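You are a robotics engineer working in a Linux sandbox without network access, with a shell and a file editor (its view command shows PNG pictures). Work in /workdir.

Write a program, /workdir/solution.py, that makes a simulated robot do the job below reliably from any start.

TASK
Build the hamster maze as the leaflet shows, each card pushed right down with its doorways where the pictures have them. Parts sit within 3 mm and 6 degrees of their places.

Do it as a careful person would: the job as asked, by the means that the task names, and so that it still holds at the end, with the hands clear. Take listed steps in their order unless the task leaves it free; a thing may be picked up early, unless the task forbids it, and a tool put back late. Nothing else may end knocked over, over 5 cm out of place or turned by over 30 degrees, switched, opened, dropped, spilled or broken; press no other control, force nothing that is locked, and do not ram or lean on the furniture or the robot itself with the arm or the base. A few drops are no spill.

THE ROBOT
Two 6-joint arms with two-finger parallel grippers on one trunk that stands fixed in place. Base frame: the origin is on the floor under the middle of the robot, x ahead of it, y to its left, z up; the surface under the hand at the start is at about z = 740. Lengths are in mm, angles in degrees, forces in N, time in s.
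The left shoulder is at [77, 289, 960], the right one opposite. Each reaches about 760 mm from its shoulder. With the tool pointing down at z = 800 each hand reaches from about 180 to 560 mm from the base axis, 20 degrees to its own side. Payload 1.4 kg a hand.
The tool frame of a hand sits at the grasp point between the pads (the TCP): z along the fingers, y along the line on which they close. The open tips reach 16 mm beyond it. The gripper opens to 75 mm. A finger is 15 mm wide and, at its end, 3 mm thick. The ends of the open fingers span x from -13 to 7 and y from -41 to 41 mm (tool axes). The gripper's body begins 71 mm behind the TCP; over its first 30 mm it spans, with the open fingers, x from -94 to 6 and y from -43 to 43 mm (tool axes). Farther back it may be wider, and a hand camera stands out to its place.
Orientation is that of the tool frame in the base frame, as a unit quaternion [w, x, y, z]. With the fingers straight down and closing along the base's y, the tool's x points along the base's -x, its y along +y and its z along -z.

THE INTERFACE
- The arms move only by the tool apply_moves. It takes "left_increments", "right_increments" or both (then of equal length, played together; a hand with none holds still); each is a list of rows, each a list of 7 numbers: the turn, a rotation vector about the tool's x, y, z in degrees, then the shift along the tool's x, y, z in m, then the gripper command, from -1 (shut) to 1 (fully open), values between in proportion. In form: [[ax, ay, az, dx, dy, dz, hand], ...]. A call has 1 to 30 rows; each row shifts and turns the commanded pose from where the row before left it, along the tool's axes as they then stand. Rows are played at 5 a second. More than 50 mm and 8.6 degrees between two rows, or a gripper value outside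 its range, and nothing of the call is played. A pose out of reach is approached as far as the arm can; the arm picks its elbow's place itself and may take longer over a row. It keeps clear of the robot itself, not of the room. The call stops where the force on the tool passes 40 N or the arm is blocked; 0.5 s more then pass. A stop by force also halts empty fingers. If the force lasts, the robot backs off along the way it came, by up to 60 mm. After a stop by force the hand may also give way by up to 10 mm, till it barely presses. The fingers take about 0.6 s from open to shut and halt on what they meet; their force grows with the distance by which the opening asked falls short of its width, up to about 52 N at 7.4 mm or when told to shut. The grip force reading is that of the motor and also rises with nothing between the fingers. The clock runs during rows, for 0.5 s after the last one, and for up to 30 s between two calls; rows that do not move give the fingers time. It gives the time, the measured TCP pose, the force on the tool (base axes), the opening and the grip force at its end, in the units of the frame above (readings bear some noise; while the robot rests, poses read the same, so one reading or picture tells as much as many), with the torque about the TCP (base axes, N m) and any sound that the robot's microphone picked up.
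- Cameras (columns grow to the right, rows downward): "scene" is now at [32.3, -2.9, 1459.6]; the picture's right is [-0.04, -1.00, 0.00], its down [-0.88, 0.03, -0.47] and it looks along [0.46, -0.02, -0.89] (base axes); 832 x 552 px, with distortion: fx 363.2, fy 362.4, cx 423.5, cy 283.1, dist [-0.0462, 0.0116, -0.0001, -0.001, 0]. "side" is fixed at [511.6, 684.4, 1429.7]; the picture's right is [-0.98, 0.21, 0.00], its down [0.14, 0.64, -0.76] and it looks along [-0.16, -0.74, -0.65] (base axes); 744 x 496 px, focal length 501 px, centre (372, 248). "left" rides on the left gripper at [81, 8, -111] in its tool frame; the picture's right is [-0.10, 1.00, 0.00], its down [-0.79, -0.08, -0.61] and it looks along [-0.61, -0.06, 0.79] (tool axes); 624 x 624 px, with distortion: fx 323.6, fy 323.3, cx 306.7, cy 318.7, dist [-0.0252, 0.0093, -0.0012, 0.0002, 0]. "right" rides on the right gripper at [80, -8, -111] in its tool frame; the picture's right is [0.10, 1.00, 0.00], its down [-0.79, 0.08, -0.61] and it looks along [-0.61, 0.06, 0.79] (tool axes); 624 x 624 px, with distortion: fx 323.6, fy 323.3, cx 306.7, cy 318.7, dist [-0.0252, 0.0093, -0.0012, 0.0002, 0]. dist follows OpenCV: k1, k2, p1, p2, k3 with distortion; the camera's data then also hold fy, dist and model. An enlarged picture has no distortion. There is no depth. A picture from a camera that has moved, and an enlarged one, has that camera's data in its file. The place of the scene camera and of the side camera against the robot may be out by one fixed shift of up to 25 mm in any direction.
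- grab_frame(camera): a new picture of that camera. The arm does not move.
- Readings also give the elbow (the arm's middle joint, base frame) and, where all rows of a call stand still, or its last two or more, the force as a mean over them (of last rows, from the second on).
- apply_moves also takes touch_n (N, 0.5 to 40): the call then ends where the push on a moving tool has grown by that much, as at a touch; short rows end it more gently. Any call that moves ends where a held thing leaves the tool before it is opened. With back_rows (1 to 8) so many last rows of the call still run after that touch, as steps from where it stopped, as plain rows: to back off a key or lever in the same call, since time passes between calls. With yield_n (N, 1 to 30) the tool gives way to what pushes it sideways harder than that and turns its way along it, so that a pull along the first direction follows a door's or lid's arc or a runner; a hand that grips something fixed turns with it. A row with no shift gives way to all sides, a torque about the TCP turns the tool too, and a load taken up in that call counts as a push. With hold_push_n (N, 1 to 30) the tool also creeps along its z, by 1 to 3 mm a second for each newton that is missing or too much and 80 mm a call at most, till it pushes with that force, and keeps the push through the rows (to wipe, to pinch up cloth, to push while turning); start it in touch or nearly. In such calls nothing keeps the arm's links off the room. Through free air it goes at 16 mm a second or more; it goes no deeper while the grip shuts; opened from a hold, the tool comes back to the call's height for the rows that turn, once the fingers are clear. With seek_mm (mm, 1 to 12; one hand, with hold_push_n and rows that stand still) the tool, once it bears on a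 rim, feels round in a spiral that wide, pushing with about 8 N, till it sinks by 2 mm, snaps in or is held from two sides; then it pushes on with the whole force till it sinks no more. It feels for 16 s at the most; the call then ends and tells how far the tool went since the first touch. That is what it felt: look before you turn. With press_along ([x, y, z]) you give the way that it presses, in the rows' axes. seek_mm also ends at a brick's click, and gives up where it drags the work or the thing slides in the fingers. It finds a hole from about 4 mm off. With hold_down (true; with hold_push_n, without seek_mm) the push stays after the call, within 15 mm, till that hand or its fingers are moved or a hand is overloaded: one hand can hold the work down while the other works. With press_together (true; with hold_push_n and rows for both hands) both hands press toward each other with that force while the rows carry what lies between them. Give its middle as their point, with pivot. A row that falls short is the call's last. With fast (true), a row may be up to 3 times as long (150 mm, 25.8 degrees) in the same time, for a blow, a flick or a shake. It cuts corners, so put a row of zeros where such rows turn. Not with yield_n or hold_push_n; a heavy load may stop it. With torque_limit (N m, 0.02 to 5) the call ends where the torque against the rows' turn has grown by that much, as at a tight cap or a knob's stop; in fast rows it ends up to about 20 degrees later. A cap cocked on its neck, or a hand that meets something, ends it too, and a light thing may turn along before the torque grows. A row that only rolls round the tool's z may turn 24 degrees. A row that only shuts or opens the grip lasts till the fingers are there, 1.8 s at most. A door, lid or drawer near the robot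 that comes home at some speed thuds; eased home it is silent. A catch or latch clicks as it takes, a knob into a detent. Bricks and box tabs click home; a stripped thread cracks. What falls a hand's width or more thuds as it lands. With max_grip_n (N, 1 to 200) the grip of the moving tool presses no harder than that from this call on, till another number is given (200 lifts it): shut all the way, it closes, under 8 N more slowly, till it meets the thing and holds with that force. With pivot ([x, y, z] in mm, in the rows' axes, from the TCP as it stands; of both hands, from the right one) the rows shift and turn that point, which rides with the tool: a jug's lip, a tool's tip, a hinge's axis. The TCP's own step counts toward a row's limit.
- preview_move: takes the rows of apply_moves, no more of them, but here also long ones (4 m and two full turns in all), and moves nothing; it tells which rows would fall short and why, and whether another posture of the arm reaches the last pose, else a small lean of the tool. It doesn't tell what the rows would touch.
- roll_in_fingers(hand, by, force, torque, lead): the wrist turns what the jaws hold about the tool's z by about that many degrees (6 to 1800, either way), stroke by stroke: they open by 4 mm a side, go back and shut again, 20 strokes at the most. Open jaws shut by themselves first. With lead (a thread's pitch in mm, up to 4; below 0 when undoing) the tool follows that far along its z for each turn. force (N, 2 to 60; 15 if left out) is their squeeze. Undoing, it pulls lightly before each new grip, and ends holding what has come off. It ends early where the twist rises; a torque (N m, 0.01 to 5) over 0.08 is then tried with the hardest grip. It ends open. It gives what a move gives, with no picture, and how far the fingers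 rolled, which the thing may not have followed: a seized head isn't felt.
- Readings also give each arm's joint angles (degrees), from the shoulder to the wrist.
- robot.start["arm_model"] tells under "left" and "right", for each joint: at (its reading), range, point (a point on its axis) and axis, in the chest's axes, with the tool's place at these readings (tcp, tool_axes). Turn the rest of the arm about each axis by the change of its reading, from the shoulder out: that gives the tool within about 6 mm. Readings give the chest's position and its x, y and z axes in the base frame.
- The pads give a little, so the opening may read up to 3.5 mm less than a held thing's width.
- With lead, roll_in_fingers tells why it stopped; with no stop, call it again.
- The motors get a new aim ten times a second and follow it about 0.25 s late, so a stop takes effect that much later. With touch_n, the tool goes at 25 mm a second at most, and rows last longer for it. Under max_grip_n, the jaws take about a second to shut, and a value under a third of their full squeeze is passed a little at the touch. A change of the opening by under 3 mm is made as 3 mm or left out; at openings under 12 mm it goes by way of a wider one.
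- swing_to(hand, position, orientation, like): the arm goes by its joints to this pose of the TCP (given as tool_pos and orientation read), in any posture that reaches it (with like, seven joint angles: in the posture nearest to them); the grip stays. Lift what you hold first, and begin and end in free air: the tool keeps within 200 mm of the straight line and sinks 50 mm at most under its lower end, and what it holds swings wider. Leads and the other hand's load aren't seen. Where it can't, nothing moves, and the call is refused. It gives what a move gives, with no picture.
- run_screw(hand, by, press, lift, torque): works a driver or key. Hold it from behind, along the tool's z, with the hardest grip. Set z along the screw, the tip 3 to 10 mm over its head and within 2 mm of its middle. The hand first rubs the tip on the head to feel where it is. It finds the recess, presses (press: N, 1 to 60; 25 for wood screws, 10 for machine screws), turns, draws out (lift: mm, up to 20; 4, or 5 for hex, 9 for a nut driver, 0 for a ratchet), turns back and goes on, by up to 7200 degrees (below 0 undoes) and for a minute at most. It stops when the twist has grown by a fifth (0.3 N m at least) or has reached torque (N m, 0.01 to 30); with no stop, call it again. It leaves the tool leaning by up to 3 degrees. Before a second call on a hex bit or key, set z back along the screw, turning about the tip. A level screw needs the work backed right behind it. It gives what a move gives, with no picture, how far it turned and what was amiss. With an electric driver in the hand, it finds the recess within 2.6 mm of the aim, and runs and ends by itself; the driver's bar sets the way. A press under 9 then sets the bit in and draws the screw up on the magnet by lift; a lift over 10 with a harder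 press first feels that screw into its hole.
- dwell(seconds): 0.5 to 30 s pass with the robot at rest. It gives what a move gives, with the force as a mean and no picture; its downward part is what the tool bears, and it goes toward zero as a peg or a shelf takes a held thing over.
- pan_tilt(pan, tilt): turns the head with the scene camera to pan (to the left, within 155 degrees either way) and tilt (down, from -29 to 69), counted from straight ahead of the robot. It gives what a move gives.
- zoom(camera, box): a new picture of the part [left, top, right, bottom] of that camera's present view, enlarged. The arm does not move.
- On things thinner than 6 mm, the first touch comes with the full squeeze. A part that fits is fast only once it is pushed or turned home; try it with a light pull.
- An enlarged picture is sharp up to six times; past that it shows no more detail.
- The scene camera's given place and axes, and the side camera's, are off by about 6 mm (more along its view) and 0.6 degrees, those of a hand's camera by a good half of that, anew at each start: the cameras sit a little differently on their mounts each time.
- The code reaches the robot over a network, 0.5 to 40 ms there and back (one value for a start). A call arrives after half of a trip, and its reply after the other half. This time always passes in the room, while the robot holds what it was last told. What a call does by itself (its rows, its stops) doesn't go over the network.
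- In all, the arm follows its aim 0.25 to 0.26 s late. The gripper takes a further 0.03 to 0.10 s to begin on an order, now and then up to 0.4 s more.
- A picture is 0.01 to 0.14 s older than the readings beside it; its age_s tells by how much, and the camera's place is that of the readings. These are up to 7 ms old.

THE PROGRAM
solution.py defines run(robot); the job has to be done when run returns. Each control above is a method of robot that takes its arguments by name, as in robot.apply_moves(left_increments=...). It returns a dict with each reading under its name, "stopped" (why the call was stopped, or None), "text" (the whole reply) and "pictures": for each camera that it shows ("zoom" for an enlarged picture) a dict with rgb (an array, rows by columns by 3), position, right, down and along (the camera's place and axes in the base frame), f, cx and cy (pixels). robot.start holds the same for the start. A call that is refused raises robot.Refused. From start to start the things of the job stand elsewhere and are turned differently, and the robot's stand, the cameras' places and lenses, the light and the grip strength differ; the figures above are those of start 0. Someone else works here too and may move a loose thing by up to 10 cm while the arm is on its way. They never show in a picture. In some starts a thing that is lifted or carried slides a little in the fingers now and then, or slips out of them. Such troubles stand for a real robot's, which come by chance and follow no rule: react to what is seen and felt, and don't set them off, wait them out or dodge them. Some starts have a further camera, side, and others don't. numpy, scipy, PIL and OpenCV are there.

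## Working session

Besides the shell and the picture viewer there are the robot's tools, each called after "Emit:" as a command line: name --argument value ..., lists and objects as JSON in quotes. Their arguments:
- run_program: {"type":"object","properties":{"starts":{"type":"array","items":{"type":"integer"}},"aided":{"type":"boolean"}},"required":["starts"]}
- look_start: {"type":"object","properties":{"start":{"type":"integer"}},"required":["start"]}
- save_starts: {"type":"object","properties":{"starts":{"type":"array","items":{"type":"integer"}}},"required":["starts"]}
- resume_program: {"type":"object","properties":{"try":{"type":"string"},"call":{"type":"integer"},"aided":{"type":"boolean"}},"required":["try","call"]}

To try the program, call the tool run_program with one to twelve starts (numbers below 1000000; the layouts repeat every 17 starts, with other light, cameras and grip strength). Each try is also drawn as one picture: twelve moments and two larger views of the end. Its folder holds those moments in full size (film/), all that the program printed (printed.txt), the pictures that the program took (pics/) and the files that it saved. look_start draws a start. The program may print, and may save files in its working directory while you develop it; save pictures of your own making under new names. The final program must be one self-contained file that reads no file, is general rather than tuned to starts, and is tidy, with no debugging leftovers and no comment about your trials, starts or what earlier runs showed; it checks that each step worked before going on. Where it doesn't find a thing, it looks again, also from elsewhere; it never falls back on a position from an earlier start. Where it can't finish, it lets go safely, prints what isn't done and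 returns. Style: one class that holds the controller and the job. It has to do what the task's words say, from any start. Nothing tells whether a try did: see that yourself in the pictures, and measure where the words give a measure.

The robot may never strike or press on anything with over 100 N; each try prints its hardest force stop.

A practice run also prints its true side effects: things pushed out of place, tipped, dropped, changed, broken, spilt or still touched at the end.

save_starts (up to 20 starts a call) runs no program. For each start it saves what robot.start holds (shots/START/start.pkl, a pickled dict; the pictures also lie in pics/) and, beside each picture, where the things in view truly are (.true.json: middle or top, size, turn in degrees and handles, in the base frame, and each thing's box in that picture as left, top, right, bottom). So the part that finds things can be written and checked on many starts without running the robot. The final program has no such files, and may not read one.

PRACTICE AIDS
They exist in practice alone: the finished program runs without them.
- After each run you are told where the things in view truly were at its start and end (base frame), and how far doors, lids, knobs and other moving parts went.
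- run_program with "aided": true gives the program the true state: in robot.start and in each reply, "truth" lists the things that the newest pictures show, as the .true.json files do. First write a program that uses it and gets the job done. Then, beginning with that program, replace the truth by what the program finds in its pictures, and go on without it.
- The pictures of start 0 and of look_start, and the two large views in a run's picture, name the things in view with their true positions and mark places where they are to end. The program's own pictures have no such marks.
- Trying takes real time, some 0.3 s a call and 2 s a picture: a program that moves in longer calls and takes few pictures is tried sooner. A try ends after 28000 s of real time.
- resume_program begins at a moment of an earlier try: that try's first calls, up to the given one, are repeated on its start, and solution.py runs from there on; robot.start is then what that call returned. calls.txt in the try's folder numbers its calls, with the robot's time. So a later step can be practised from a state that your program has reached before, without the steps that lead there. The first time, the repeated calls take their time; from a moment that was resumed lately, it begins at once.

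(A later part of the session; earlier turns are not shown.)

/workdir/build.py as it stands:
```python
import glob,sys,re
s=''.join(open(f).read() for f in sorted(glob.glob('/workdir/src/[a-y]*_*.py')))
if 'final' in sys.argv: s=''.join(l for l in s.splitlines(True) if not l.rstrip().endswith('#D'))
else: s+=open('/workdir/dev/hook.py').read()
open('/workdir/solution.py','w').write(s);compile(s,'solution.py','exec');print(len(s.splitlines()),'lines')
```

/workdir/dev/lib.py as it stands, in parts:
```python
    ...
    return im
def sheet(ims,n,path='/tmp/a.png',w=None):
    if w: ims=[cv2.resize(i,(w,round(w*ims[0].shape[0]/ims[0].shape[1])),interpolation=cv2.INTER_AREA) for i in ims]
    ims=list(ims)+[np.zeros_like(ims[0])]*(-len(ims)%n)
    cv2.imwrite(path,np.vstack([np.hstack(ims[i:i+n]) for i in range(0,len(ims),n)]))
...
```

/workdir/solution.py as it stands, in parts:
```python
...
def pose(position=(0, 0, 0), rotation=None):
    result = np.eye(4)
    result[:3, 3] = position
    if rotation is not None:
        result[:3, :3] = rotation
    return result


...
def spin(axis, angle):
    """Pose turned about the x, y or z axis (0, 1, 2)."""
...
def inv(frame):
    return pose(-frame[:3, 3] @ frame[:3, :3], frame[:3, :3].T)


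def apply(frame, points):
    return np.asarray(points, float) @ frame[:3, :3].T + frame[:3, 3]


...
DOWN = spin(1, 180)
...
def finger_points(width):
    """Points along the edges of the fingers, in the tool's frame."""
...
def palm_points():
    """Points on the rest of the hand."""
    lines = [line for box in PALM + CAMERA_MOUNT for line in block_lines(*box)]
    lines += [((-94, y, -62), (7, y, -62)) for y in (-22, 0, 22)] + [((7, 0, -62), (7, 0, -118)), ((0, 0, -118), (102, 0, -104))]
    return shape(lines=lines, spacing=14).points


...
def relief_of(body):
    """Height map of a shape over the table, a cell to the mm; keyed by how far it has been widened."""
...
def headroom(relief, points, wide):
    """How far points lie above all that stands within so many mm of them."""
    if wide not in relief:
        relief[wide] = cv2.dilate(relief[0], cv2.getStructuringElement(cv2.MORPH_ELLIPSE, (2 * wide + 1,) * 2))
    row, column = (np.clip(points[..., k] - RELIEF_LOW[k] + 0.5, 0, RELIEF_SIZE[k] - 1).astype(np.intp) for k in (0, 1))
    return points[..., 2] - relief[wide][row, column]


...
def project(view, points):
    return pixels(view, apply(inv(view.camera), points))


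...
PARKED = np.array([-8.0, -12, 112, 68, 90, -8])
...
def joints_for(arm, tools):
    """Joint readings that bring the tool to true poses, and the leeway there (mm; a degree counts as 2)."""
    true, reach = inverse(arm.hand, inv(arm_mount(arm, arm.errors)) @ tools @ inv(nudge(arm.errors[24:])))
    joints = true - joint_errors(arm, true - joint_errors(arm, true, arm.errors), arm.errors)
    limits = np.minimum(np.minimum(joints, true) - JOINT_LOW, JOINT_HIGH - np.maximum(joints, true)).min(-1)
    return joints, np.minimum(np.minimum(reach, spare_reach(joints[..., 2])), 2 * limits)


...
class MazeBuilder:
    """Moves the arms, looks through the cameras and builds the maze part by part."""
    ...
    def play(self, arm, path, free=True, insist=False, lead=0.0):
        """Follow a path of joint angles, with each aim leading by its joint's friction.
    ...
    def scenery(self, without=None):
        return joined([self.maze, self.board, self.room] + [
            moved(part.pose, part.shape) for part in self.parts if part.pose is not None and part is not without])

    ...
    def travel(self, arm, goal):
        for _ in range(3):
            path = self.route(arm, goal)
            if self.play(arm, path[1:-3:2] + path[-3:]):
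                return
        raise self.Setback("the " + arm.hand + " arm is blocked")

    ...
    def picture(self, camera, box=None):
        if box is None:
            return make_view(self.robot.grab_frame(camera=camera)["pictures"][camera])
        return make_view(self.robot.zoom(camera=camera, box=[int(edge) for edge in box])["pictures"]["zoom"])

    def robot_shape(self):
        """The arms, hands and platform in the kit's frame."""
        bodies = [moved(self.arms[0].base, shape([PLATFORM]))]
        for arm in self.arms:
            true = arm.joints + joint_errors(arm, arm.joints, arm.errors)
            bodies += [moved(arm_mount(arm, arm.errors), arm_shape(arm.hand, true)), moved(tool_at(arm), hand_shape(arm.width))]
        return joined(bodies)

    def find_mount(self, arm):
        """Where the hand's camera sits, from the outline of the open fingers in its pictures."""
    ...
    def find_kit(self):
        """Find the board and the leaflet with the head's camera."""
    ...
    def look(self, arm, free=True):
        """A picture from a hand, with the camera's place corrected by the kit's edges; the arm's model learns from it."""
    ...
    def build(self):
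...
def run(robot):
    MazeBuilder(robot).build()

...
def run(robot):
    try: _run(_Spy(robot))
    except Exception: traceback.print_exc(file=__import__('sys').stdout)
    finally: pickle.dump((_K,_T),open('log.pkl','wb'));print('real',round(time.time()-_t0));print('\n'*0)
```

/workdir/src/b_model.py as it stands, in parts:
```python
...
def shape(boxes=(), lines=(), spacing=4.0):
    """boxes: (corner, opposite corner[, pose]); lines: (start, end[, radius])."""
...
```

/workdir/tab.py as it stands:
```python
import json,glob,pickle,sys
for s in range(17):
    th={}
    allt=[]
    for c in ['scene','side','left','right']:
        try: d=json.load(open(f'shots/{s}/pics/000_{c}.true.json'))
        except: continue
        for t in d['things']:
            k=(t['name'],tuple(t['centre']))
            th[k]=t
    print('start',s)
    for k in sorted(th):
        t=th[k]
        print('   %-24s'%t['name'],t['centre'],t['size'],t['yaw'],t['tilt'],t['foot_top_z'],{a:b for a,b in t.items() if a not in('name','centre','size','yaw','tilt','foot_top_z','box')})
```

```bash
cd /workdir && ls runs/012_start1 runs/012_start1/film && ./L 1 | sed -n '1,400p' | cut -c1-190 | awk '/plan green/{f=1} f' | head -150
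```

```text
runs/012_start1:
calls.txt
film
film.png
log.pkl
log.txt
pics
printed.txt
solution.py

runs/012_start1/film:
00_0s.png
01_20s.png
02_39s.png
03_70s.png
04_99s.png
05_130s.png
06_153s.png
07_200s.png
08_259s.png
09_328s.png
10_384s.png
11_461s.png
 191 plan green gate [((inf), ([-23.61, 0. , 75.05]), ([0.77, 0. , -0.64])), ((3.3), ([5.86, -0. , 78.92]), ([-0.42, 0. , -0.91]))]
 192 route 1 0 69
 195 look right 0.84 1142 [0.51 -1.46 -0.45 -0.41 0.51 0.17] [0.09 0.09 0.16 0.03]
 197 look right 0.84 1004 [-0.05 0.78 0.03 -0.43 0.22 0.09] [0.08 0.08 0.14 0.03]
 197 standing 0.85 74 [-0.14 0.17 -0. -0.23 -0. 0.04] [0.87 0.09 0.2 0.17 0.1 0.15]
 201 look right 0.85 823 [0.4 0.38 0.15 -0.32 0.43 -0.04] [0.08 0.08 0.13 0.04]
 202 width 3.0
 203 look right 0.82 755 [0.11 -0.61 -0.23 -0.01 0.21 0.02] [0.09 0.08 0.12 0.04]
 203 gripped 0.81 45 [-0.33 0.63 0. -0.03 -0. 0.22] [1.5 -0.08 0.42 0.23 0.72 -0.17]
 205 look right 0.9 932 [0.13 -1.07 -0.45 -0.02 0.33 -0.07] [0.11 0.09 0.15 0.03]
 205 held 0.83 55 [-0.03 -0.15 0.04 -0.11 -0. 0.01] [0.49 0.1 0.49 0.19 0.3 0.22]
 205 route 4 0 75
 208 look right 0.85 1080 [-0.1 0.82 0.68 0.01 0.5 -0.05] [0.14 0.18 0.21 0.03]
 208 held 0.84 56 [-0.03 -0.11 0.02 0.1 -0. 0.05] [0.49 0.1 0.49 0.19 0.3 0.21]
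 210 look right 0.81 1018 [0.59 -1.67 -0.66 0.1 0.02 0.12] [0.13 0.21 0.22 0.03]
 210 held 0.68 45 [0. -0.07 -0. 0.08 -0.01 0.02] [0.49 0.11 0.49 0.21 0.3 0.23]
 210 hover [1.79 1.98 63.19 1.78 2.09 62.94]
 214 look right 0.83 1044 [-0.54 0.35 0.21 -0.07 0.08 -0.09] [0.12 0.18 0.21 0.03]
 214 held 0.84 56 [-0.04 -0.09 0.02 0.09 -0. 0.06] [0.48 0.1 0.49 0.18 0.3 0.22]
 214 hover [-0.63 -1.02 62.83 -0.69 -0.33 62.56]
 218 look right 0.82 1035 [0.17 -0.26 -0.63 0.02 -0.09 -0.] [0.12 0.23 0.22 0.03]
 218 held 0.87 58 [-0.04 -0.09 0.02 0.07 -0. 0.08] [0.48 0.1 0.49 0.18 0.3 0.21]
 218 hover [0.45 -0.09 62.38 0.44 -0.07 61.99]
 219 down 44 [-2.15 1.68 55.62 -2.18 1.97 55.27]
 220 look right 0.83 1021 [1.1 -0.38 -0.3 -0.03 -0.06 -0.09] [0.11 0.21 0.19 0.03]
 220 held 0.69 38 [0. -0.22 0.02 -0.09 -0.01 0.02] [0.49 0.12 0.5 0.26 0.3 0.23]
 220 stuck? [-1.18 1.95 55.44 -1.21 2.33 55.01]
 223 look right 0.85 1077 [0.18 -0.05 0.54 0.02 0.29 0.02] [0.12 0.19 0.22 0.03]
 223 held 0.84 56 [0.02 -0.17 -0.01 -0.04 -0.01 -0.01] [0.49 0.11 0.5 0.19 0.3 0.22]
 223 hover [2.24 1.23 62.99 2.23 1.26 63.56]
 227 look right 0.84 1075 [-0.63 0.44 0.76 0.11 0.22 0.03] [0.12 0.17 0.2 0.03]
 227 held 0.86 57 [-0.01 -0.14 0. 0. -0. 0.03] [0.49 0.1 0.5 0.2 0.3 0.21]
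 227 hover [-0.62 -0.11 60.15 -0.61 -0.31 60.55]
 228 down 44 [3.53 -3.23 46.39 3.52 -3.09 46.78]
 229 down 34.6 [3.42 -2.88 46.29 3.4 -2.76 46.31]
 230 look right 0.83 968 [-0.28 -0.26 -0.44 0.11 0.21 0.09] [0.11 0.19 0.2 0.03]
 230 held 0.85 55 [0.02 -0.13 0. -0.02 -0.01 -0.02] [0.49 0.1 0.5 0.19 0.3 0.21]
 230 stuck? [3.54 -2.51 46.86 3.54 -2.48 46.97]
 233 look right 0.82 1043 [1.42 -0.05 0.69 0.08 -0.23 0.08] [0.11 0.21 0.19 0.03]
 233 held 0.92 61 [0.02 -0.11 -0.01 0.04 -0.01 -0.02] [0.49 0.1 0.5 0.18 0.3 0.21]
 233 hover [3.08 -1.54 57.55 3.08 -1.58 57.52]
 239 look right 0.81 1040 [0.66 0.71 0.94 -0.01 0.04 -0.19] [0.12 0.21 0.2 0.03]
 239 held 0.88 58 [0. -0.12 -0. 0. -0.01 0.01] [0.49 0.1 0.5 0.18 0.3 0.21]
 239 hover [0.56 -0.67 61.25 0.54 -0.47 60.64]
 240 down 44 [0.9 -0.82 46.49 0.92 -1.07 46.69]
 241 down 34.6 [-0.4 0.49 39.21 -0.42 0.76 39.07]
 242 down 27.1 [-0.93 -0.1 30.6 -0.9 -0.45 30.35]
 243 down 18.5 [-0.97 0.33 20.28 -0.99 0.52 19.95]
 244 down 8.1 [-0.88 0.44 13.03 -0.85 0.14 12.85]
 245 down 0.9 [-0.91 0.32 3.87 -0.92 0.44 3.74]
 246 down -6 [-0.87 0.43 -1.14 -0.88 0.55 -1.35]
 247 look right 0.77 667 [-0.72 -0.02 0.02 -0.03 0.09 -0.09] [0.07 0.17 0.13 0.03]
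 247 held 0.63 12 [-0. -0. 0.01 0.08 0. 0.] [0.49 0.2 0.5 0.38 0.3 0.28]
 247 stuck? [-1.67 0.43 -0.36 -1.69 0.63 -0.51]
 247 ATTEMPTS green gate 3
 251 look right 0.83 891 [1.25 0.56 0.81 0.04 -0.01 0.01] [0.1 0.2 0.18 0.03]
 251 placed 0.82 37 [0.13 0.31 -0.6 0.2 0.1 -0.29] [0.91 0.37 1.24 0.65 0.89 0.36]
 251 plan red gate [((9.0), ([-23.61, 0. , 75.05]), ([0.77, 0. , -0.64])), ((3.9), ([5.86, -0. , 78.92]), ([-0.42, 0. , -0.91]))]
 252 route 1 0 69
 255 look right 0.89 1185 [-0.2 -0.54 -0.82 -0.17 0.26 0.09] [0.1 0.08 0.13 0.03]
 257 look right 0.89 1095 [0.36 1.08 -0.03 -0.27 0.08 0.16] [0.09 0.08 0.13 0.03]
 257 standing 0.82 79 [-0.06 -0.07 -0. -0.09 -0. 0.02] [0.88 0.09 0.2 0.17 0.1 0.15]
 261 look right 0.89 931 [-0.04 0.28 0.25 -0.17 0.12 0.01] [0.07 0.08 0.12 0.04]
 264 width 3.0
 265 look right 0.84 889 [0.23 0.31 -0.22 -0.07 -0.1 0.06] [0.08 0.09 0.12 0.03]
 265 gripped 0.78 45 [-0.37 0.04 0.02 -0.01 -0. -0.05] [1.76 -0.09 0.56 0.24 -1.7 -0.11]
 267 look right 0.9 1096 [-0.1 -1.04 -0.59 0.14 0.13 -0.08] [0.14 0.08 0.14 0.03]
 267 held 0.88 58 [-0.04 -0.17 0.1 0.07 -0.04 0.02] [0.45 0.1 0.41 0.18 0.29 0.2]
 267 route 2 0 69
 270 look right 0.66 811 [0.13 -0.03 -0.47 -0.31 0.41 -0.16] [0.19 0.12 0.2 0.03]
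 270 held 0.75 49 [0.05 -0.22 0.03 0.03 -0.03 -0.08] [0.46 0.1 0.46 0.22 0.29 0.23]
 272 look right 0.65 735 [-0.15 -0.11 -0.84 -0.13 -0.09 -0.1] [0.17 0.12 0.19 0.03]
 272 held 0.73 48 [-0.02 -0.1 0.06 0.28 -0.03 -0.09] [0.47 0.1 0.45 0.19 0.29 0.23]
 272 hover [-0.7 -1.1 67.05 -0.72 -0.88 66.75]
 277 look right 0.67 766 [0.15 0.12 0.44 -0.24 0.25 -0.17] [0.17 0.13 0.19 0.03]
 277 held 0.79 52 [-0.09 -0.13 0.14 0.2 -0.02 -0.07] [0.43 0.1 0.4 0.19 0.28 0.22]
 277 hover [0.27 -0.76 59.28 0.18 0.18 59.15]
 278 look right 0.67 767 [0.09 0.33 0.16 -0.13 0.15 0.13] [0.17 0.13 0.19 0.04]
 278 held 0.8 52 [-0.03 -0.13 0.09 0.24 -0.03 -0.09] [0.46 0.1 0.44 0.19 0.29 0.22]
 278 hover [0.28 -1. 59.31 0.21 -0.27 59.15]
 279 down 44 [0.39 -0.58 55.39 0.44 -1.21 55.38]
 280 look right 0.7 738 [-0.08 -0.05 -0.55 0.06 0.27 0.09] [0.15 0.14 0.18 0.03]
 280 held 0.72 47 [-0.06 -0.08 0.12 0.25 -0.03 -0.13] [0.45 0.1 0.41 0.18 0.29 0.22]
 280 stuck? [0.77 -0.3 55.74 0.83 -1.08 55.9]
 283 look right 0.66 743 [0.16 -0.17 -0.07 -0.17 0.23 -0.1] [0.17 0.13 0.2 0.03]
 283 held 0.8 52 [-0.03 -0.12 0.09 0.2 -0.03 -0.12] [0.47 0.11 0.44 0.18 0.29 0.23]
 283 hover [1.04 0.06 64.2 1.02 0.29 64.45]
 284 down 44 [0.88 -2.09 55.37 0.95 -2.98 55.22]
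 285 look right 0.69 720 [-0.19 -0.06 -0.8 -0.13 0.06 0.] [0.16 0.14 0.18 0.03]
 285 held 0.73 47 [-0.03 -0.11 0.1 0.24 -0.04 -0.13] [0.46 0.11 0.42 0.2 0.29 0.25]
 285 stuck? [1. -2.16 56.1 1.07 -3.04 55.93]
 288 look right 0.66 723 [0.23 0.03 0.53 -0.16 0.2 -0.07] [0.17 0.13 0.19 0.03]
 288 held 0.75 49 [-0.03 -0.21 0.11 -0.03 -0.04 -0.14] [0.46 0.11 0.42 0.23 0.29 0.23]
 288 hover [-1.9 -4.66 59.27 -1.92 -4.45 59.46]
 290 look right 0.67 738 [-0.55 0.33 0.89 -0.17 0.17 -0.11] [0.16 0.12 0.19 0.03]
 290 held 0.74 48 [-0.02 -0.09 0.07 0.25 -0.02 -0.11] [0.47 0.11 0.45 0.18 0.29 0.24]
 290 hover [-1.17 -0.32 59.51 -1.16 -0.43 59.53]
 291 down 44 [1.15 -0.84 55.29 1.17 -0.97 55.29]
 292 look right 0.67 703 [0.29 -0.25 -0.96 0.05 0.12 -0.08] [0.16 0.14 0.19 0.03]
 292 held 0.74 48 [-0.06 -0.09 0.12 0.22 -0.03 -0.12] [0.46 0.1 0.41 0.19 0.29 0.24]
 292 stuck? [1.98 -0.42 56. 1.99 -0.55 56.05]
 295 look right 0.66 714 [0.29 -0.01 -0.53 -0.15 0.19 0.06] [0.17 0.13 0.21 0.04]
 295 held 0.72 47 [-0.05 -0.16 0.11 0.1 -0.04 -0.1] [0.46 0.11 0.42 0.21 0.29 0.23]
 295 hover [1.53 -2.64 58.73 1.53 -2.58 59.]
 298 look right 0.69 754 [0.07 0.06 0.3 0.02 0.08 -0.05] [0.16 0.13 0.2 0.03]
 298 held 0.81 53 [-0.04 -0.09 0.1 0.24 -0.03 -0.11] [0.39 0.11 0.42 0.18 0.28 0.24]
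 298 hover [-0.63 -0.2 59.1 -0.65 -0.04 59.16]
 299 down 44 [-0.1 -0.78 46.33 -0.11 -0.64 46.31]
 300 down 34.3 [-0.8 -0.77 36.82 -0.8 -0.7 36.7]
 301 down 24.8 [-0.84 -0.23 26.87 -0.82 -0.46 26.66]
 302 down 14.8 [-0.72 0.03 20.57 -0.74 0.25 20.3]
 303 look right 0.68 546 [-0.37 -0.03 -0.54 -0.05 0.08 -0.12] [0.11 0.13 0.18 0.04]
 303 held 0.78 33 [-0. -0.09 0.04 0.22 -0.01 -0.17] [0.49 0.11 0.48 0.25 0.3 0.25]
 303 stuck? [-1.05 0.11 21.15 -1.08 0.38 20.82]
 306 look right 0.64 677 [-0.12 -0.6 -0.08 -0.23 0.24 -0.17] [0.17 0.13 0.19 0.03]
 306 held 0.66 41 [0.02 -0.2 0.03 0.05 -0.01 -0.13] [0.48 0.12 0.48 0.21 0.3 0.25]
 306 hover [3.62 -4.57 55.96 3.6 -4.41 56.57]
 312 look right 0.61 683 [0.28 0.63 -0.19 -0.18 0.11 -0.14] [0.17 0.12 0.19 0.03]
 312 held 0.71 46 [0.02 -0.17 0.02 0.12 -0.01 -0.1] [0.49 0.11 0.49 0.22 0.3 0.23]
 312 hover [2.06 -2.59 63.67 2.08 -2.83 63.97]
 318 look right 0.68 729 [-0.85 0.03 -0.05 -0.03 0.15 -0.31] [0.16 0.13 0.19 0.03]
 318 held 0.72 47 [0. -0.11 0.04 0.18 -0.01 -0.15] [0.48 0.11 0.48 0.18 0.3 0.24]
 318 hover [0.64 -0.29 58.81 0.64 -0.21 59.14]
 319 down 44 [-0.94 -1.36 55.43 -0.92 -1.65 55.07]
 320 look right 0.63 662 [0.13 -0.76 -0.58 -0.09 -0.18 -0.03] [0.16 0.12 0.18 0.03]
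 320 held 0.7 46 [0.01 -0.16 0.03 0.18 -0.01 -0.13] [0.48 0.1 0.49 0.18 0.3 0.23]
 320 stuck? [-0.82 -0.68 55.93 -0.8 -0.97 55.38]
 323 look right 0.66 743 [-0.56 -0.18 -0.45 -0.14 0.22 -0.14] [0.16 0.13 0.18 0.03]
 323 held 0.7 46 [0.02 -0.2 0.01 0.01 -0.01 -0.08] [0.49 0.11 0.49 0.23 0.3 0.24]
 323 hover [-3.49 -3.98 63.27 -3.5 -3.8 63.5]
 326 look right 0.65 705 [0.05 0.1 -0.25 -0. 0.26 -0.09] [0.17 0.14 0.2 0.03]
 326 held 0.81 53 [-0.06 -0.14 0.08 0.18 0. -0.11] [0.4 0.1 0.45 0.19 0.3 0.22]
 326 hover [0.78 -0.28 60.78 0.73 0.29 61.12]
 327 down 44 [-0.35 -1.72 55.71 -0.3 -2.31 55.2]
 328 look right 0.64 674 [0.78 -0.97 -0.74 0.06 -0.08 0.15] [0.15 0.12 0.18 0.03]
 328 held 0.73 47 [0.01 -0.12 0.03 0.25 -0. -0.13] [0.48 0.1 0.49 0.2 0.3 0.23]
 328 stuck? [0.52 -0.69 55.92 0.57 -1.47 55.29]
 331 look right 0.67 760 [-0.47 -0.26 -0.77 -0. 0.15 -0.26] [0.17 0.14 0.2 0.03]
 331 held 0.79 52 [0.02 -0.13 0.02 0.22 -0. -0.17] [0.48 0.1 0.49 0.18 0.3 0.23]
 331 hover [1.24 0.55 64.93 1.24 0.5 65.12]
 332 down 44 [-1.35 -1.24 55.94 -1.35 -1.3 55.49]
 333 look right 0.66 686 [0.36 -0.25 -0.39 -0.1 -0.16 -0.02] [0.16 0.11 0.17 0.03]
 333 held 0.72 47 [0. -0.14 0.04 0.25 -0.01 -0.09] [0.47 0.1 0.48 0.19 0.3 0.23]
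 333 stuck? [-1.22 -1.28 55.99 -1.22 -1.33 55.37]
 336 look right 0.67 752 [-0.85 -0.24 -0.58 0.09 0.15 -0.19] [0.17 0.12 0.19 0.03]
 336 held 0.73 48 [0.02 -0.12 0.02 0.25 -0.01 -0.11] [0.49 0.1 0.49 0.19 0.3 0.22]
 336 hover [-2.12 -0.5 65.1 -2.16 -0.09 65.25]
 339 look right 0.64 691 [-0.21 0.55 0.74 -0.27 0.25 0.07] [0.17 0.13 0.19 0.03]
 339 held 0.78 51 [0.02 -0.17 0.02 0.25 -0.01 -0.05] [0.48 0.1 0.49 0.2 0.3 0.22]
 339 hover [0.09 -1.74 58.28 0.03 -1.04 58.28]
```

```bash
cd /workdir && ls runs/012_start1/*.png; python3 tab.py | head -60
```

```text
runs/012_start1/film.png
start 0
   black maze flag          [473.0, 287.0, 814.0] [44.0, 8.0, 115.0] -90.0 0 [757.0, 872.0] {}
   blue maze card           [388.0, 150.0, 785.0] [242.0, 4.0, 56.0] 0.0 0 [757.0, 813.0] {}
   green start gate         [448.0, -385.0, 795.0] [48.0, 4.0, 76.0] -90.0 0 [757.0, 833.0] {}
   hamster maze kit board   [373.0, -40.0, 758.0] [780.0, 300.0, 37.0] -90.0 0 [740.0, 777.0] {}
   hamster maze leaflet     [672.0, 28.0, 873.0] [420.0, 193.0, 265.0] -86.0 0 [740.0, 1005.0] {}
   maze base                [373.0, -40.0, 788.0] [254.0, 228.0, 62.0] -90.0 0 [757.0, 819.0] {}
   orange maze card         [408.0, -220.0, 785.0] [180.0, 4.0, 56.0] 0.0 0 [757.0, 813.0] {}
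   pink maze card           [408.0, -272.0, 785.0] [180.0, 4.0, 56.0] 0.0 0 [757.0, 813.0] {}
   purple treat cup         [517.0, 13.0, 768.0] [31.0, 31.0, 22.0] -5.0 0 [757.0, 779.0] {}
   red goal gate            [373.0, -385.0, 795.0] [48.0, 4.0, 76.0] -90.0 0 [757.0, 833.0] {}
   striped hurdle           [277.0, 370.0, 749.0] [44.0, 12.0, 18.0] 44.0 0 [740.0, 758.0] {}
   striped hurdle           [537.0, 96.0, 746.0] [44.0, 12.0, 18.0] 92.0 90 [740.0, 752.0] {}
   white maze card          [408.0, -324.0, 785.0] [180.0, 4.0, 56.0] 0.0 0 [757.0, 813.0] {}
   yellow maze card         [388.0, 212.0, 785.0] [242.0, 4.0, 56.0] 0.0 0 [757.0, 813.0] {}
start 1
   black maze flag          [473.0, 386.0, 814.0] [44.0, 8.0, 115.0] -90.0 1 [757.0, 872.0] {}
   blue maze card           [388.0, 250.0, 785.0] [242.0, 4.0, 56.0] 0.0 0 [757.0, 813.0] {}
   green start gate         [448.0, -285.0, 795.0] [48.0, 4.0, 76.0] -90.0 0 [757.0, 833.0] {}
   hamster maze kit board   [373.0, 60.0, 758.0] [780.0, 300.0, 37.0] -90.0 0 [740.0, 777.0] {}
   maze base                [373.0, 60.0, 788.0] [254.0, 228.0, 62.0] -90.0 0 [757.0, 819.0] {}
   orange maze card         [408.0, -120.0, 785.0] [180.0, 4.0, 56.0] 0.0 0 [757.0, 813.0] {}
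   pink maze card           [408.0, -172.0, 785.0] [180.0, 4.0, 56.0] 0.0 0 [757.0, 813.0] {}
   purple treat cup         [424.0, 406.0, 768.0] [31.0, 31.0, 22.0] 125.0 0 [757.0, 779.0] {}
   red goal gate            [373.0, -285.0, 795.0] [48.0, 4.0, 76.0] -90.0 0 [757.0, 833.0] {}
   striped hurdle           [361.0, 447.0, 766.0] [44.0, 12.0, 18.0] -127.0 0 [757.0, 775.0] {}
   striped hurdle           [499.0, 442.0, 766.0] [44.0, 12.0, 18.0] 37.0 0 [757.0, 775.0] {}
   white maze card          [408.0, -224.0, 785.0] [180.0, 4.0, 56.0] 0.0 0 [757.0, 813.0] {}
   yellow maze card         [388.0, 312.0, 785.0] [242.0, 4.0, 56.0] 0.0 0 [757.0, 813.0] {}
start 2
   black maze flag          [573.0, 337.0, 814.0] [44.0, 8.0, 115.0] -90.0 0 [757.0, 872.0] {}
   blue maze card           [488.0, 200.0, 785.0] [242.0, 4.0, 56.0] 0.0 0 [757.0, 813.0] {}
   green start gate         [548.0, -335.0, 795.0] [48.0, 4.0, 76.0] -90.0 0 [757.0, 833.0] {}
   hamster maze kit board   [473.0, 10.0, 758.0] [780.0, 300.0, 37.0] -90.0 0 [740.0, 777.0] {}
   maze base                [473.0, 10.0, 788.0] [254.0, 228.0, 62.0] -90.0 0 [757.0, 819.0] {}
   orange maze card         [508.0, -170.0, 785.0] [180.0, 4.0, 56.0] 0.0 0 [757.0, 813.0] {}
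   pink maze card           [508.0, -222.0, 785.0] [180.0, 4.0, 56.0] 0.0 0 [757.0, 813.0] {}
   purple treat cup         [481.0, 395.0, 768.0] [31.0, 31.0, 22.0] 69.0 0 [757.0, 779.0] {}
   red goal gate            [473.0, -335.0, 795.0] [48.0, 4.0, 76.0] -90.0 0 [757.0, 833.0] {}
   striped hurdle           [315.0, 241.0, 762.0] [44.0, 12.0, 18.0] 17.0 46 [739.0, 784.0] {}
   striped hurdle           [541.0, 393.0, 766.0] [44.0, 12.0, 18.0] -129.0 0 [757.0, 775.0] {}
   white maze card          [508.0, -274.0, 785.0] [180.0, 4.0, 56.0] 0.0 0 [757.0, 813.0] {}
   yellow maze card         [488.0, 262.0, 785.0] [242.0, 4.0, 56.0] 0.0 0 [757.0, 813.0] {}
start 3
   black maze flag          [523.0, 337.0, 814.0] [44.0, 8.0, 115.0] -90.0 0 [757.0, 872.0] {}
   blue maze card           [438.0, 200.0, 785.0] [242.0, 4.0, 56.0] 0.0 0 [757.0, 813.0] {}
   green start gate         [498.0, -335.0, 795.0] [48.0, 4.0, 76.0] -90.0 0 [757.0, 833.0] {}
   orange maze card         [458.0, -170.0, 785.0] [180.0, 4.0, 56.0] 0.0 0 [757.0, 813.0] {}
   pink maze card           [458.0, -222.0, 785.0] [180.0, 4.0, 56.0] 0.0 0 [757.0, 813.0] {}
   purple treat cup         [374.0, 418.0, 751.0] [31.0, 31.0, 22.0] 50.0 0 [740.0, 762.0] {}
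   red goal gate            [423.0, -335.0, 795.0] [48.0, 4.0, 76.0] -90.0 0 [757.0, 833.0] {}
   striped hurdle           [283.0, 306.0, 766.0] [44.0, 12.0, 18.0] -61.0 0 [757.0, 775.0] {}
   striped hurdle           [413.0, 229.0, 766.0] [44.0, 12.0, 18.0] -27.0 0 [757.0, 775.0] {}
   white maze card          [458.0, -274.0, 785.0] [180.0, 4.0, 56.0] 0.0 0 [757.0, 813.0] {}
   yellow maze card         [438.0, 262.0, 785.0] [242.0, 4.0, 56.0] 0.0 0 [757.0, 813.0] {}
start 4
   black maze flag          [473.0, 286.0, 814.0] [44.0, 8.0, 115.0] -90.0 1 [757.0, 872.0] {}
   blue maze card           [388.0, 150.0, 785.0] [242.0, 4.0, 56.0] 0.0 0 [757.0, 813.0] {}
   green start gate         [448.0, -385.0, 795.0] [48.0, 4.0, 76.0] -90.0 0 [757.0, 833.0] {}
   hamster maze kit board   [373.0, -40.0, 758.0] [780.0, 300.0, 37.0] -90.0 0 [740.0, 777.0] {}Traceback (most recent call last):
  File "/workdir/tab.py", line 14, in <module>
    print('   %-24s'%t['name'],t['centre'],t['size'],t['yaw'],t['tilt'],t['foot_top_z'],{a:b for a,b in t.items() if a not in('name','centre','size','yaw','tilt','foot_top_z','box')})
    ~~~~~^^^^^^^^^^^^^^^^^^^^^^^^^^^^^^^^^^^^^^^^^^^^^^^^^^^^^^^^^^^^^^^^^^^^^^^^^^^^^^^^^^^^^^^^^^^^^^^^^^^^^^^^^^^^^^^^^^^^^^^^^^^^^^^^^^^^^^^^^^^^^^^^^^^^^^^^^^^^^^^^^^^^^^^^^^^^^^
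BrokenPipeError: [Errno 32] Broken pipe
```

View /workdir/runs/012_start1/film.png

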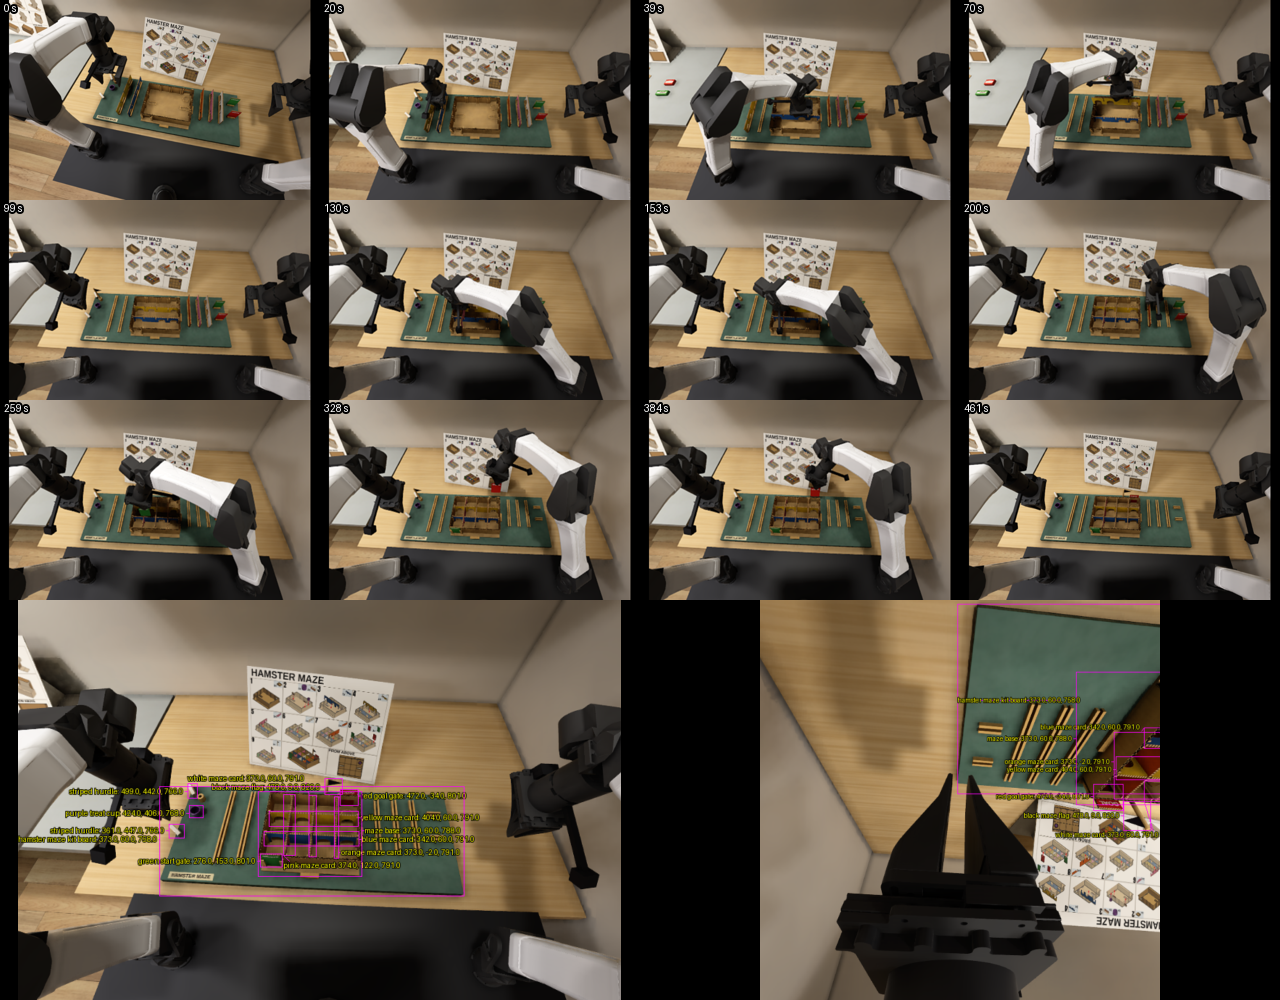

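```bash
cd /workdir && python3 tab.py | grep -E "start|cup|hurdle" | grep -v gate | head -68; ls pics pics/* | head -40; cat runs/012_start1/printed.txt
```

```text
start 0
   purple treat cup         [517.0, 13.0, 768.0] [31.0, 31.0, 22.0] -5.0 0 [757.0, 779.0] {}
   striped hurdle           [277.0, 370.0, 749.0] [44.0, 12.0, 18.0] 44.0 0 [740.0, 758.0] {}
   striped hurdle           [537.0, 96.0, 746.0] [44.0, 12.0, 18.0] 92.0 90 [740.0, 752.0] {}
start 1
   purple treat cup         [424.0, 406.0, 768.0] [31.0, 31.0, 22.0] 125.0 0 [757.0, 779.0] {}
   striped hurdle           [361.0, 447.0, 766.0] [44.0, 12.0, 18.0] -127.0 0 [757.0, 775.0] {}
   striped hurdle           [499.0, 442.0, 766.0] [44.0, 12.0, 18.0] 37.0 0 [757.0, 775.0] {}
start 2
   purple treat cup         [481.0, 395.0, 768.0] [31.0, 31.0, 22.0] 69.0 0 [757.0, 779.0] {}
   striped hurdle           [315.0, 241.0, 762.0] [44.0, 12.0, 18.0] 17.0 46 [739.0, 784.0] {}
   striped hurdle           [541.0, 393.0, 766.0] [44.0, 12.0, 18.0] -129.0 0 [757.0, 775.0] {}
start 3
   purple treat cup         [374.0, 418.0, 751.0] [31.0, 31.0, 22.0] 50.0 0 [740.0, 762.0] {}
   striped hurdle           [283.0, 306.0, 766.0] [44.0, 12.0, 18.0] -61.0 0 [757.0, 775.0] {}
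   striped hurdle           [413.0, 229.0, 766.0] [44.0, 12.0, 18.0] -27.0 0 [757.0, 775.0] {}
start 4
   purple treat cup         [372.0, 273.0, 768.0] [31.0, 31.0, 22.0] 89.0 0 [757.0, 779.0] {}
   striped hurdle           [275.0, 342.0, 766.0] [44.0, 12.0, 18.0] 81.0 0 [757.0, 775.0] {}
   striped hurdle           [416.0, 337.0, 766.0] [44.0, 12.0, 18.0] -152.0 0 [757.0, 775.0] {}
start 5
   purple treat cup         [561.0, 470.0, 751.0] [31.0, 31.0, 22.0] -175.0 0 [740.0, 762.0] {}
   striped hurdle           [426.0, 378.0, 766.0] [44.0, 12.0, 18.0] -172.0 0 [757.0, 775.0] {}
   striped hurdle           [635.0, 414.0, 746.0] [44.0, 12.0, 18.0] 89.0 90 [740.0, 752.0] {}
start 6
   purple treat cup         [300.0, 469.0, 755.0] [31.0, 31.0, 22.0] 88.0 88 [735.0, 776.0] {}
   striped hurdle           [455.0, 425.0, 766.0] [44.0, 12.0, 18.0] -56.0 0 [757.0, 775.0] {}
   striped hurdle           [492.0, 491.0, 766.0] [44.0, 12.0, 18.0] 157.0 0 [757.0, 775.0] {}
start 7
   purple treat cup         [457.0, 429.0, 755.0] [31.0, 31.0, 22.0] -5.0 88 [733.0, 777.0] {}
   striped hurdle           [259.0, 38.0, 746.0] [44.0, 12.0, 18.0] 104.0 90 [740.0, 752.0] {}
   striped hurdle           [331.0, 346.0, 766.0] [44.0, 12.0, 18.0] -107.0 0 [757.0, 775.0] {}
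start 8
   purple treat cup         [206.0, 304.0, 755.0] [31.0, 31.0, 22.0] -91.0 88 [736.0, 773.0] {}
   striped hurdle           [205.0, 143.0, 746.0] [44.0, 12.0, 18.0] 64.0 90 [740.0, 752.0] {}
   striped hurdle           [391.0, 406.0, 766.0] [44.0, 12.0, 18.0] -109.0 0 [757.0, 775.0] {}
start 9
   purple treat cup         [495.0, 374.0, 751.0] [31.0, 31.0, 22.0] 180.0 0 [740.0, 762.0] {}
   striped hurdle           [461.0, 237.0, 766.0] [44.0, 12.0, 18.0] 175.0 0 [757.0, 775.0] {}
   striped hurdle           [646.0, 127.0, 766.0] [44.0, 12.0, 18.0] 180.0 0 [757.0, 775.0] {}
start 10
   purple treat cup         [208.0, 423.0, 751.0] [31.0, 31.0, 22.0] 103.0 0 [740.0, 762.0] {}
   striped hurdle           [226.0, 480.0, 766.0] [44.0, 12.0, 18.0] 140.0 0 [757.0, 775.0] {}
   striped hurdle           [491.0, 527.0, 749.0] [44.0, 12.0, 18.0] -158.0 180 [740.0, 758.0] {}
start 11
   purple treat cup         [298.0, 57.0, 755.0] [31.0, 31.0, 22.0] 86.0 88 [733.0, 777.0] {}
   striped hurdle           [338.0, 326.0, 766.0] [44.0, 12.0, 18.0] 120.0 0 [757.0, 775.0] {}
   striped hurdle           [390.0, 333.0, 766.0] [44.0, 12.0, 18.0] 47.0 0 [757.0, 775.0] {}
start 12
   purple treat cup         [236.0, 567.0, 755.0] [31.0, 31.0, 22.0] 2.0 88 [734.0, 777.0] {}
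   striped hurdle           [225.0, 449.0, 766.0] [44.0, 12.0, 18.0] 103.0 0 [757.0, 775.0] {}
   striped hurdle           [377.0, 564.0, 746.0] [44.0, 12.0, 18.0] 9.0 90 [740.0, 752.0] {}
start 13
   purple treat cup         [406.0, 421.0, 768.0] [31.0, 31.0, 22.0] -103.0 0 [757.0, 779.0] {}
   striped hurdle           [275.0, 299.0, 766.0] [44.0, 12.0, 18.0] -56.0 0 [757.0, 775.0] {}
   striped hurdle           [369.0, 470.0, 749.0] [44.0, 12.0, 18.0] -35.0 0 [740.0, 758.0] {}
start 14
   purple treat cup         [482.0, 519.0, 751.0] [31.0, 31.0, 22.0] -179.0 0 [740.0, 762.0] {}
   striped hurdle           [289.0, 284.0, 766.0] [44.0, 12.0, 18.0] -112.0 0 [757.0, 775.0] {}
   striped hurdle           [358.0, 427.0, 766.0] [44.0, 12.0, 18.0] -61.0 0 [757.0, 775.0] {}
start 15
   purple treat cup         [346.0, 470.0, 768.0] [31.0, 31.0, 22.0] -33.0 0 [757.0, 779.0] {}
   striped hurdle           [345.0, 540.0, 766.0] [44.0, 12.0, 18.0] -5.0 0 [757.0, 775.0] {}
   striped hurdle           [491.0, 527.0, 766.0] [44.0, 12.0, 18.0] -106.0 0 [757.0, 775.0] {}
start 16
   purple treat cup         [270.0, 570.0, 751.0] [31.0, 31.0, 22.0] -45.0 0 [740.0, 762.0] {}
   striped hurdle           [413.0, 516.0, 766.0] [44.0, 12.0, 18.0] 137.0 0 [757.0, 775.0] {}
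   striped hurdle           [471.0, 317.0, 766.0] [44.0, 12.0, 18.0] -171.0 0 [757.0, 775.0] {}
pics:
real 993
ls: cannot access 'pics/*': No such file or directory
```

```bash
cd /workdir && for d in runs/*; do echo $d $(ls $d/pics | grep png | wc -l) $(ls $d/pics | grep zoom.png | wc -l); done; ls runs/002_start3/pics | grep png; cat runs/002_start3/calls.txt | cut -c1-200 | head -40
```

```text
runs/002_start3 12 8
runs/003_start3 13 7
runs/004_start3 32 28
runs/005_start3 14 5
runs/006_start3 80 0
runs/006_start7 80 0
runs/007_start3 4 0
runs/007_start7 4 0
runs/008_start3 4 0
runs/009_start3 4 0
runs/011_start1 4 0
runs/012_start1 118 0
000_left.png
000_right.png
000_scene.png
000_side.png
001_zoom.png
002_zoom.png
003_zoom.png
004_zoom.png
005_zoom.png
006_zoom.png
007_zoom.png
008_zoom.png
1 0.1 s zoom
2 0.2 s zoom
3 0.2 s zoom
4 0.3 s zoom
5 0.3 s zoom
6 0.4 s zoom
7 0.5 s zoom
8 0.6 s zoom
```

```bash
cd /workdir && cat > /tmp/s.py <<'E'
import cv2,glob,numpy as np,sys
fs=[]
for p in sys.argv[3:]: fs+=sorted(glob.glob(p))
n=int(sys.argv[1]);w=int(sys.argv[2])
ims=[]
for f in fs:
    i=cv2.imread(f);s=w/max(i.shape[:2]);i=cv2.resize(i,None,fx=s,fy=s,interpolation=cv2.INTER_AREA);c=np.zeros((w,w,3),np.uint8);c[:i.shape[0],:i.shape[1]]=i[:w,:w]
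    cv2.putText(c,f.split('/')[1][:3]+' '+f.split('/')[-1][:9],(3,14),0,.45,(0,255,255),1);ims.append(c)
ims+=[np.zeros_like(ims[0])]*(-len(ims)%n)
cv2.imwrite('/tmp/a.png',np.vstack([np.hstack(ims[i:i+n]) for i in range(0,len(ims),n)]))
E
cp /tmp/s.py dev/s.py; python3 dev/s.py 8 200 'runs/002_start3/pics/*zoom.png' 'runs/003_start3/pics/*zoom.png' 'runs/004_start3/pics/*zoom.png' 'runs/005_start3/pics/*zoom.png'
```

```text
(no output)
```

View /tmp/a.png

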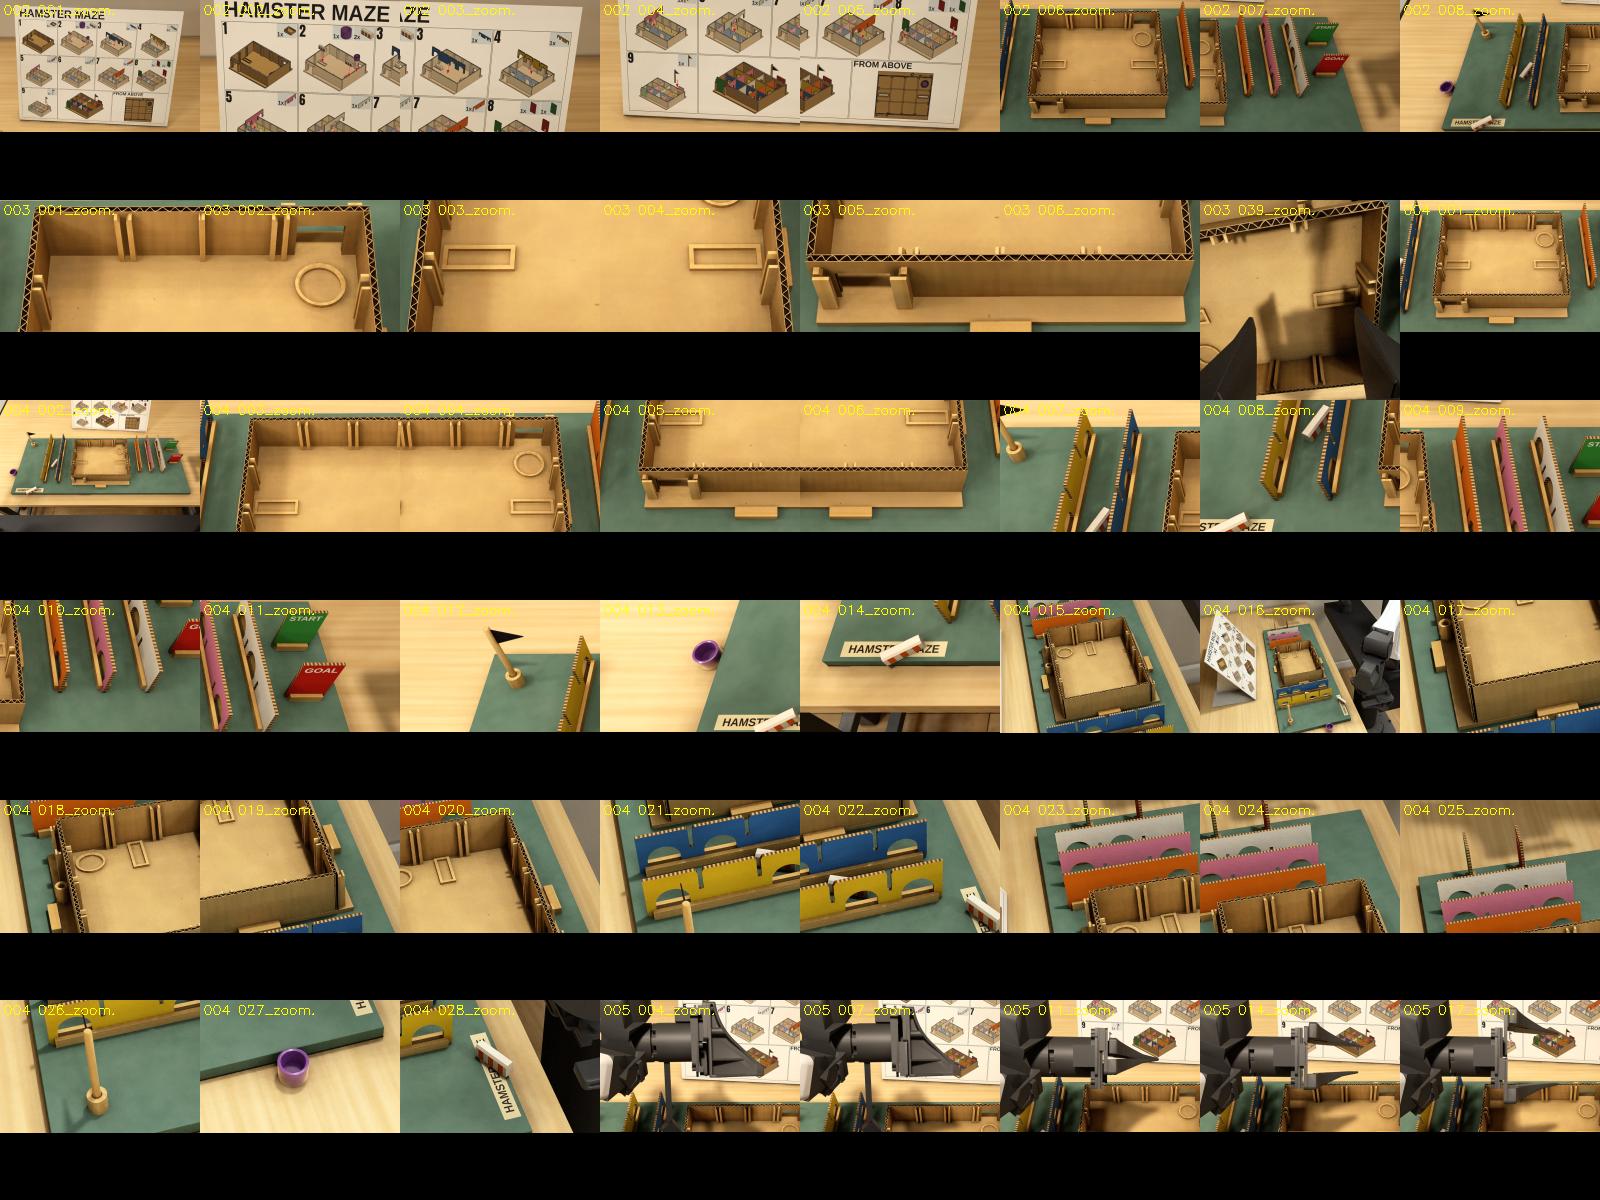

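```bash
cd /workdir && cat > dev/data1.py <<'E'

def _build(self):
    D=dict(views=[],things=[t for t in self.robot.start['truth'] if 'cup' in t['name'] or 'hurdle' in t['name']])
    def keep(kind,view,**k): D['views'].append(dict(kind=kind,pic=self._p,camera=view.camera,screen=vars(view.screen),**k))
    for arm in self.arms:
        self.play(arm, list(np.linspace(arm.joints, PARKED, 14)[1:]))
    arm=self.arms[0]
    self.find_mount(arm)
    self.find_kit()
    D['base']=arm.base;D['room']=vars(self.room)
    def head(box=None):
        v=self.picture('scene',box);v.camera=arm.base@self.head_error@v.camera;v.screen=self.robot_shape();return v
    whole=head();keep('whole',whole)
    for x in(-110,130):
        for y in(260,-260):
            c=project(whole,[x,y,0]);c=np.clip(c,[139,92],[832-139,552-92]);keep('tile',head([c[0]-138,c[1]-92,c[0]+139,c[1]+92]))
    for i,t in enumerate(D['things']):
        p=apply(arm.base,t['centre']);c=np.clip(project(whole,p),[70,46],[832-70,552-46]);keep('zoom',head([c[0]-69,c[1]-46,c[0]+70,c[1]+46]),thing=i)
    self.look(arm)
    for i,t in enumerate(D['things']):
        p=apply(arm.base,t['centre']);sh=apply(arm.base,[60,300,0]);az=np.degrees(np.arctan2(*(p-sh)[1::-1]))
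        best=None
        for roll in((-40,0,40)[i],0):
          for lean in (0,-15,-30,15):
            T=pose([p[0],p[1],125 if p[1]>300 and p[0]>30 else 90])@spin(2,az)@spin(1,lean)@spin(2,roll)@DOWN
            j,l=joints_for(arm,T)
            if l>8 and best is None and headroom(relief_of(self.scenery()),apply(T,np.vstack([finger_points(75),palm_points()])),12).min()>10: best=j
        if best is None: continue
        try: self.travel(arm,best)
        except self.Setback: continue
        v=self.look(arm);keep('hand',v,thing=i,sure=v.sure)
        if i==1:
            raw=self.picture('left',[*(project(v,p)-70),*(project(v,p)+70)])
            z=self.picture('left');raw.camera=v.camera@inv(z.camera)@raw.camera;self._p-=1;keep('handzoom',raw,thing=i);self._p+=1
    pickle.dump(D,open('data.pkl','wb'))
MazeBuilder.build=_build
E
cat > dev/mk.py <<'E'
import sys,subprocess
subprocess.run(['python3','/workdir/build.py'])
s=open('/workdir/solution.py').read()+''.join(open(f).read() for f in sys.argv[1:])
open('/workdir/solution.py','w').write(s);compile(s,'s','exec')
E
python3 dev/mk.py dev/data1.py; grep -n "spin(1, lean)" src/e_parts.py
```

```text
1115 lines
12:    return Bag(tool=frame @ pose(tip) @ spin(1, lean) @ DOWN @ pose(-FINGERTIP), width=width, cost=cost)
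```

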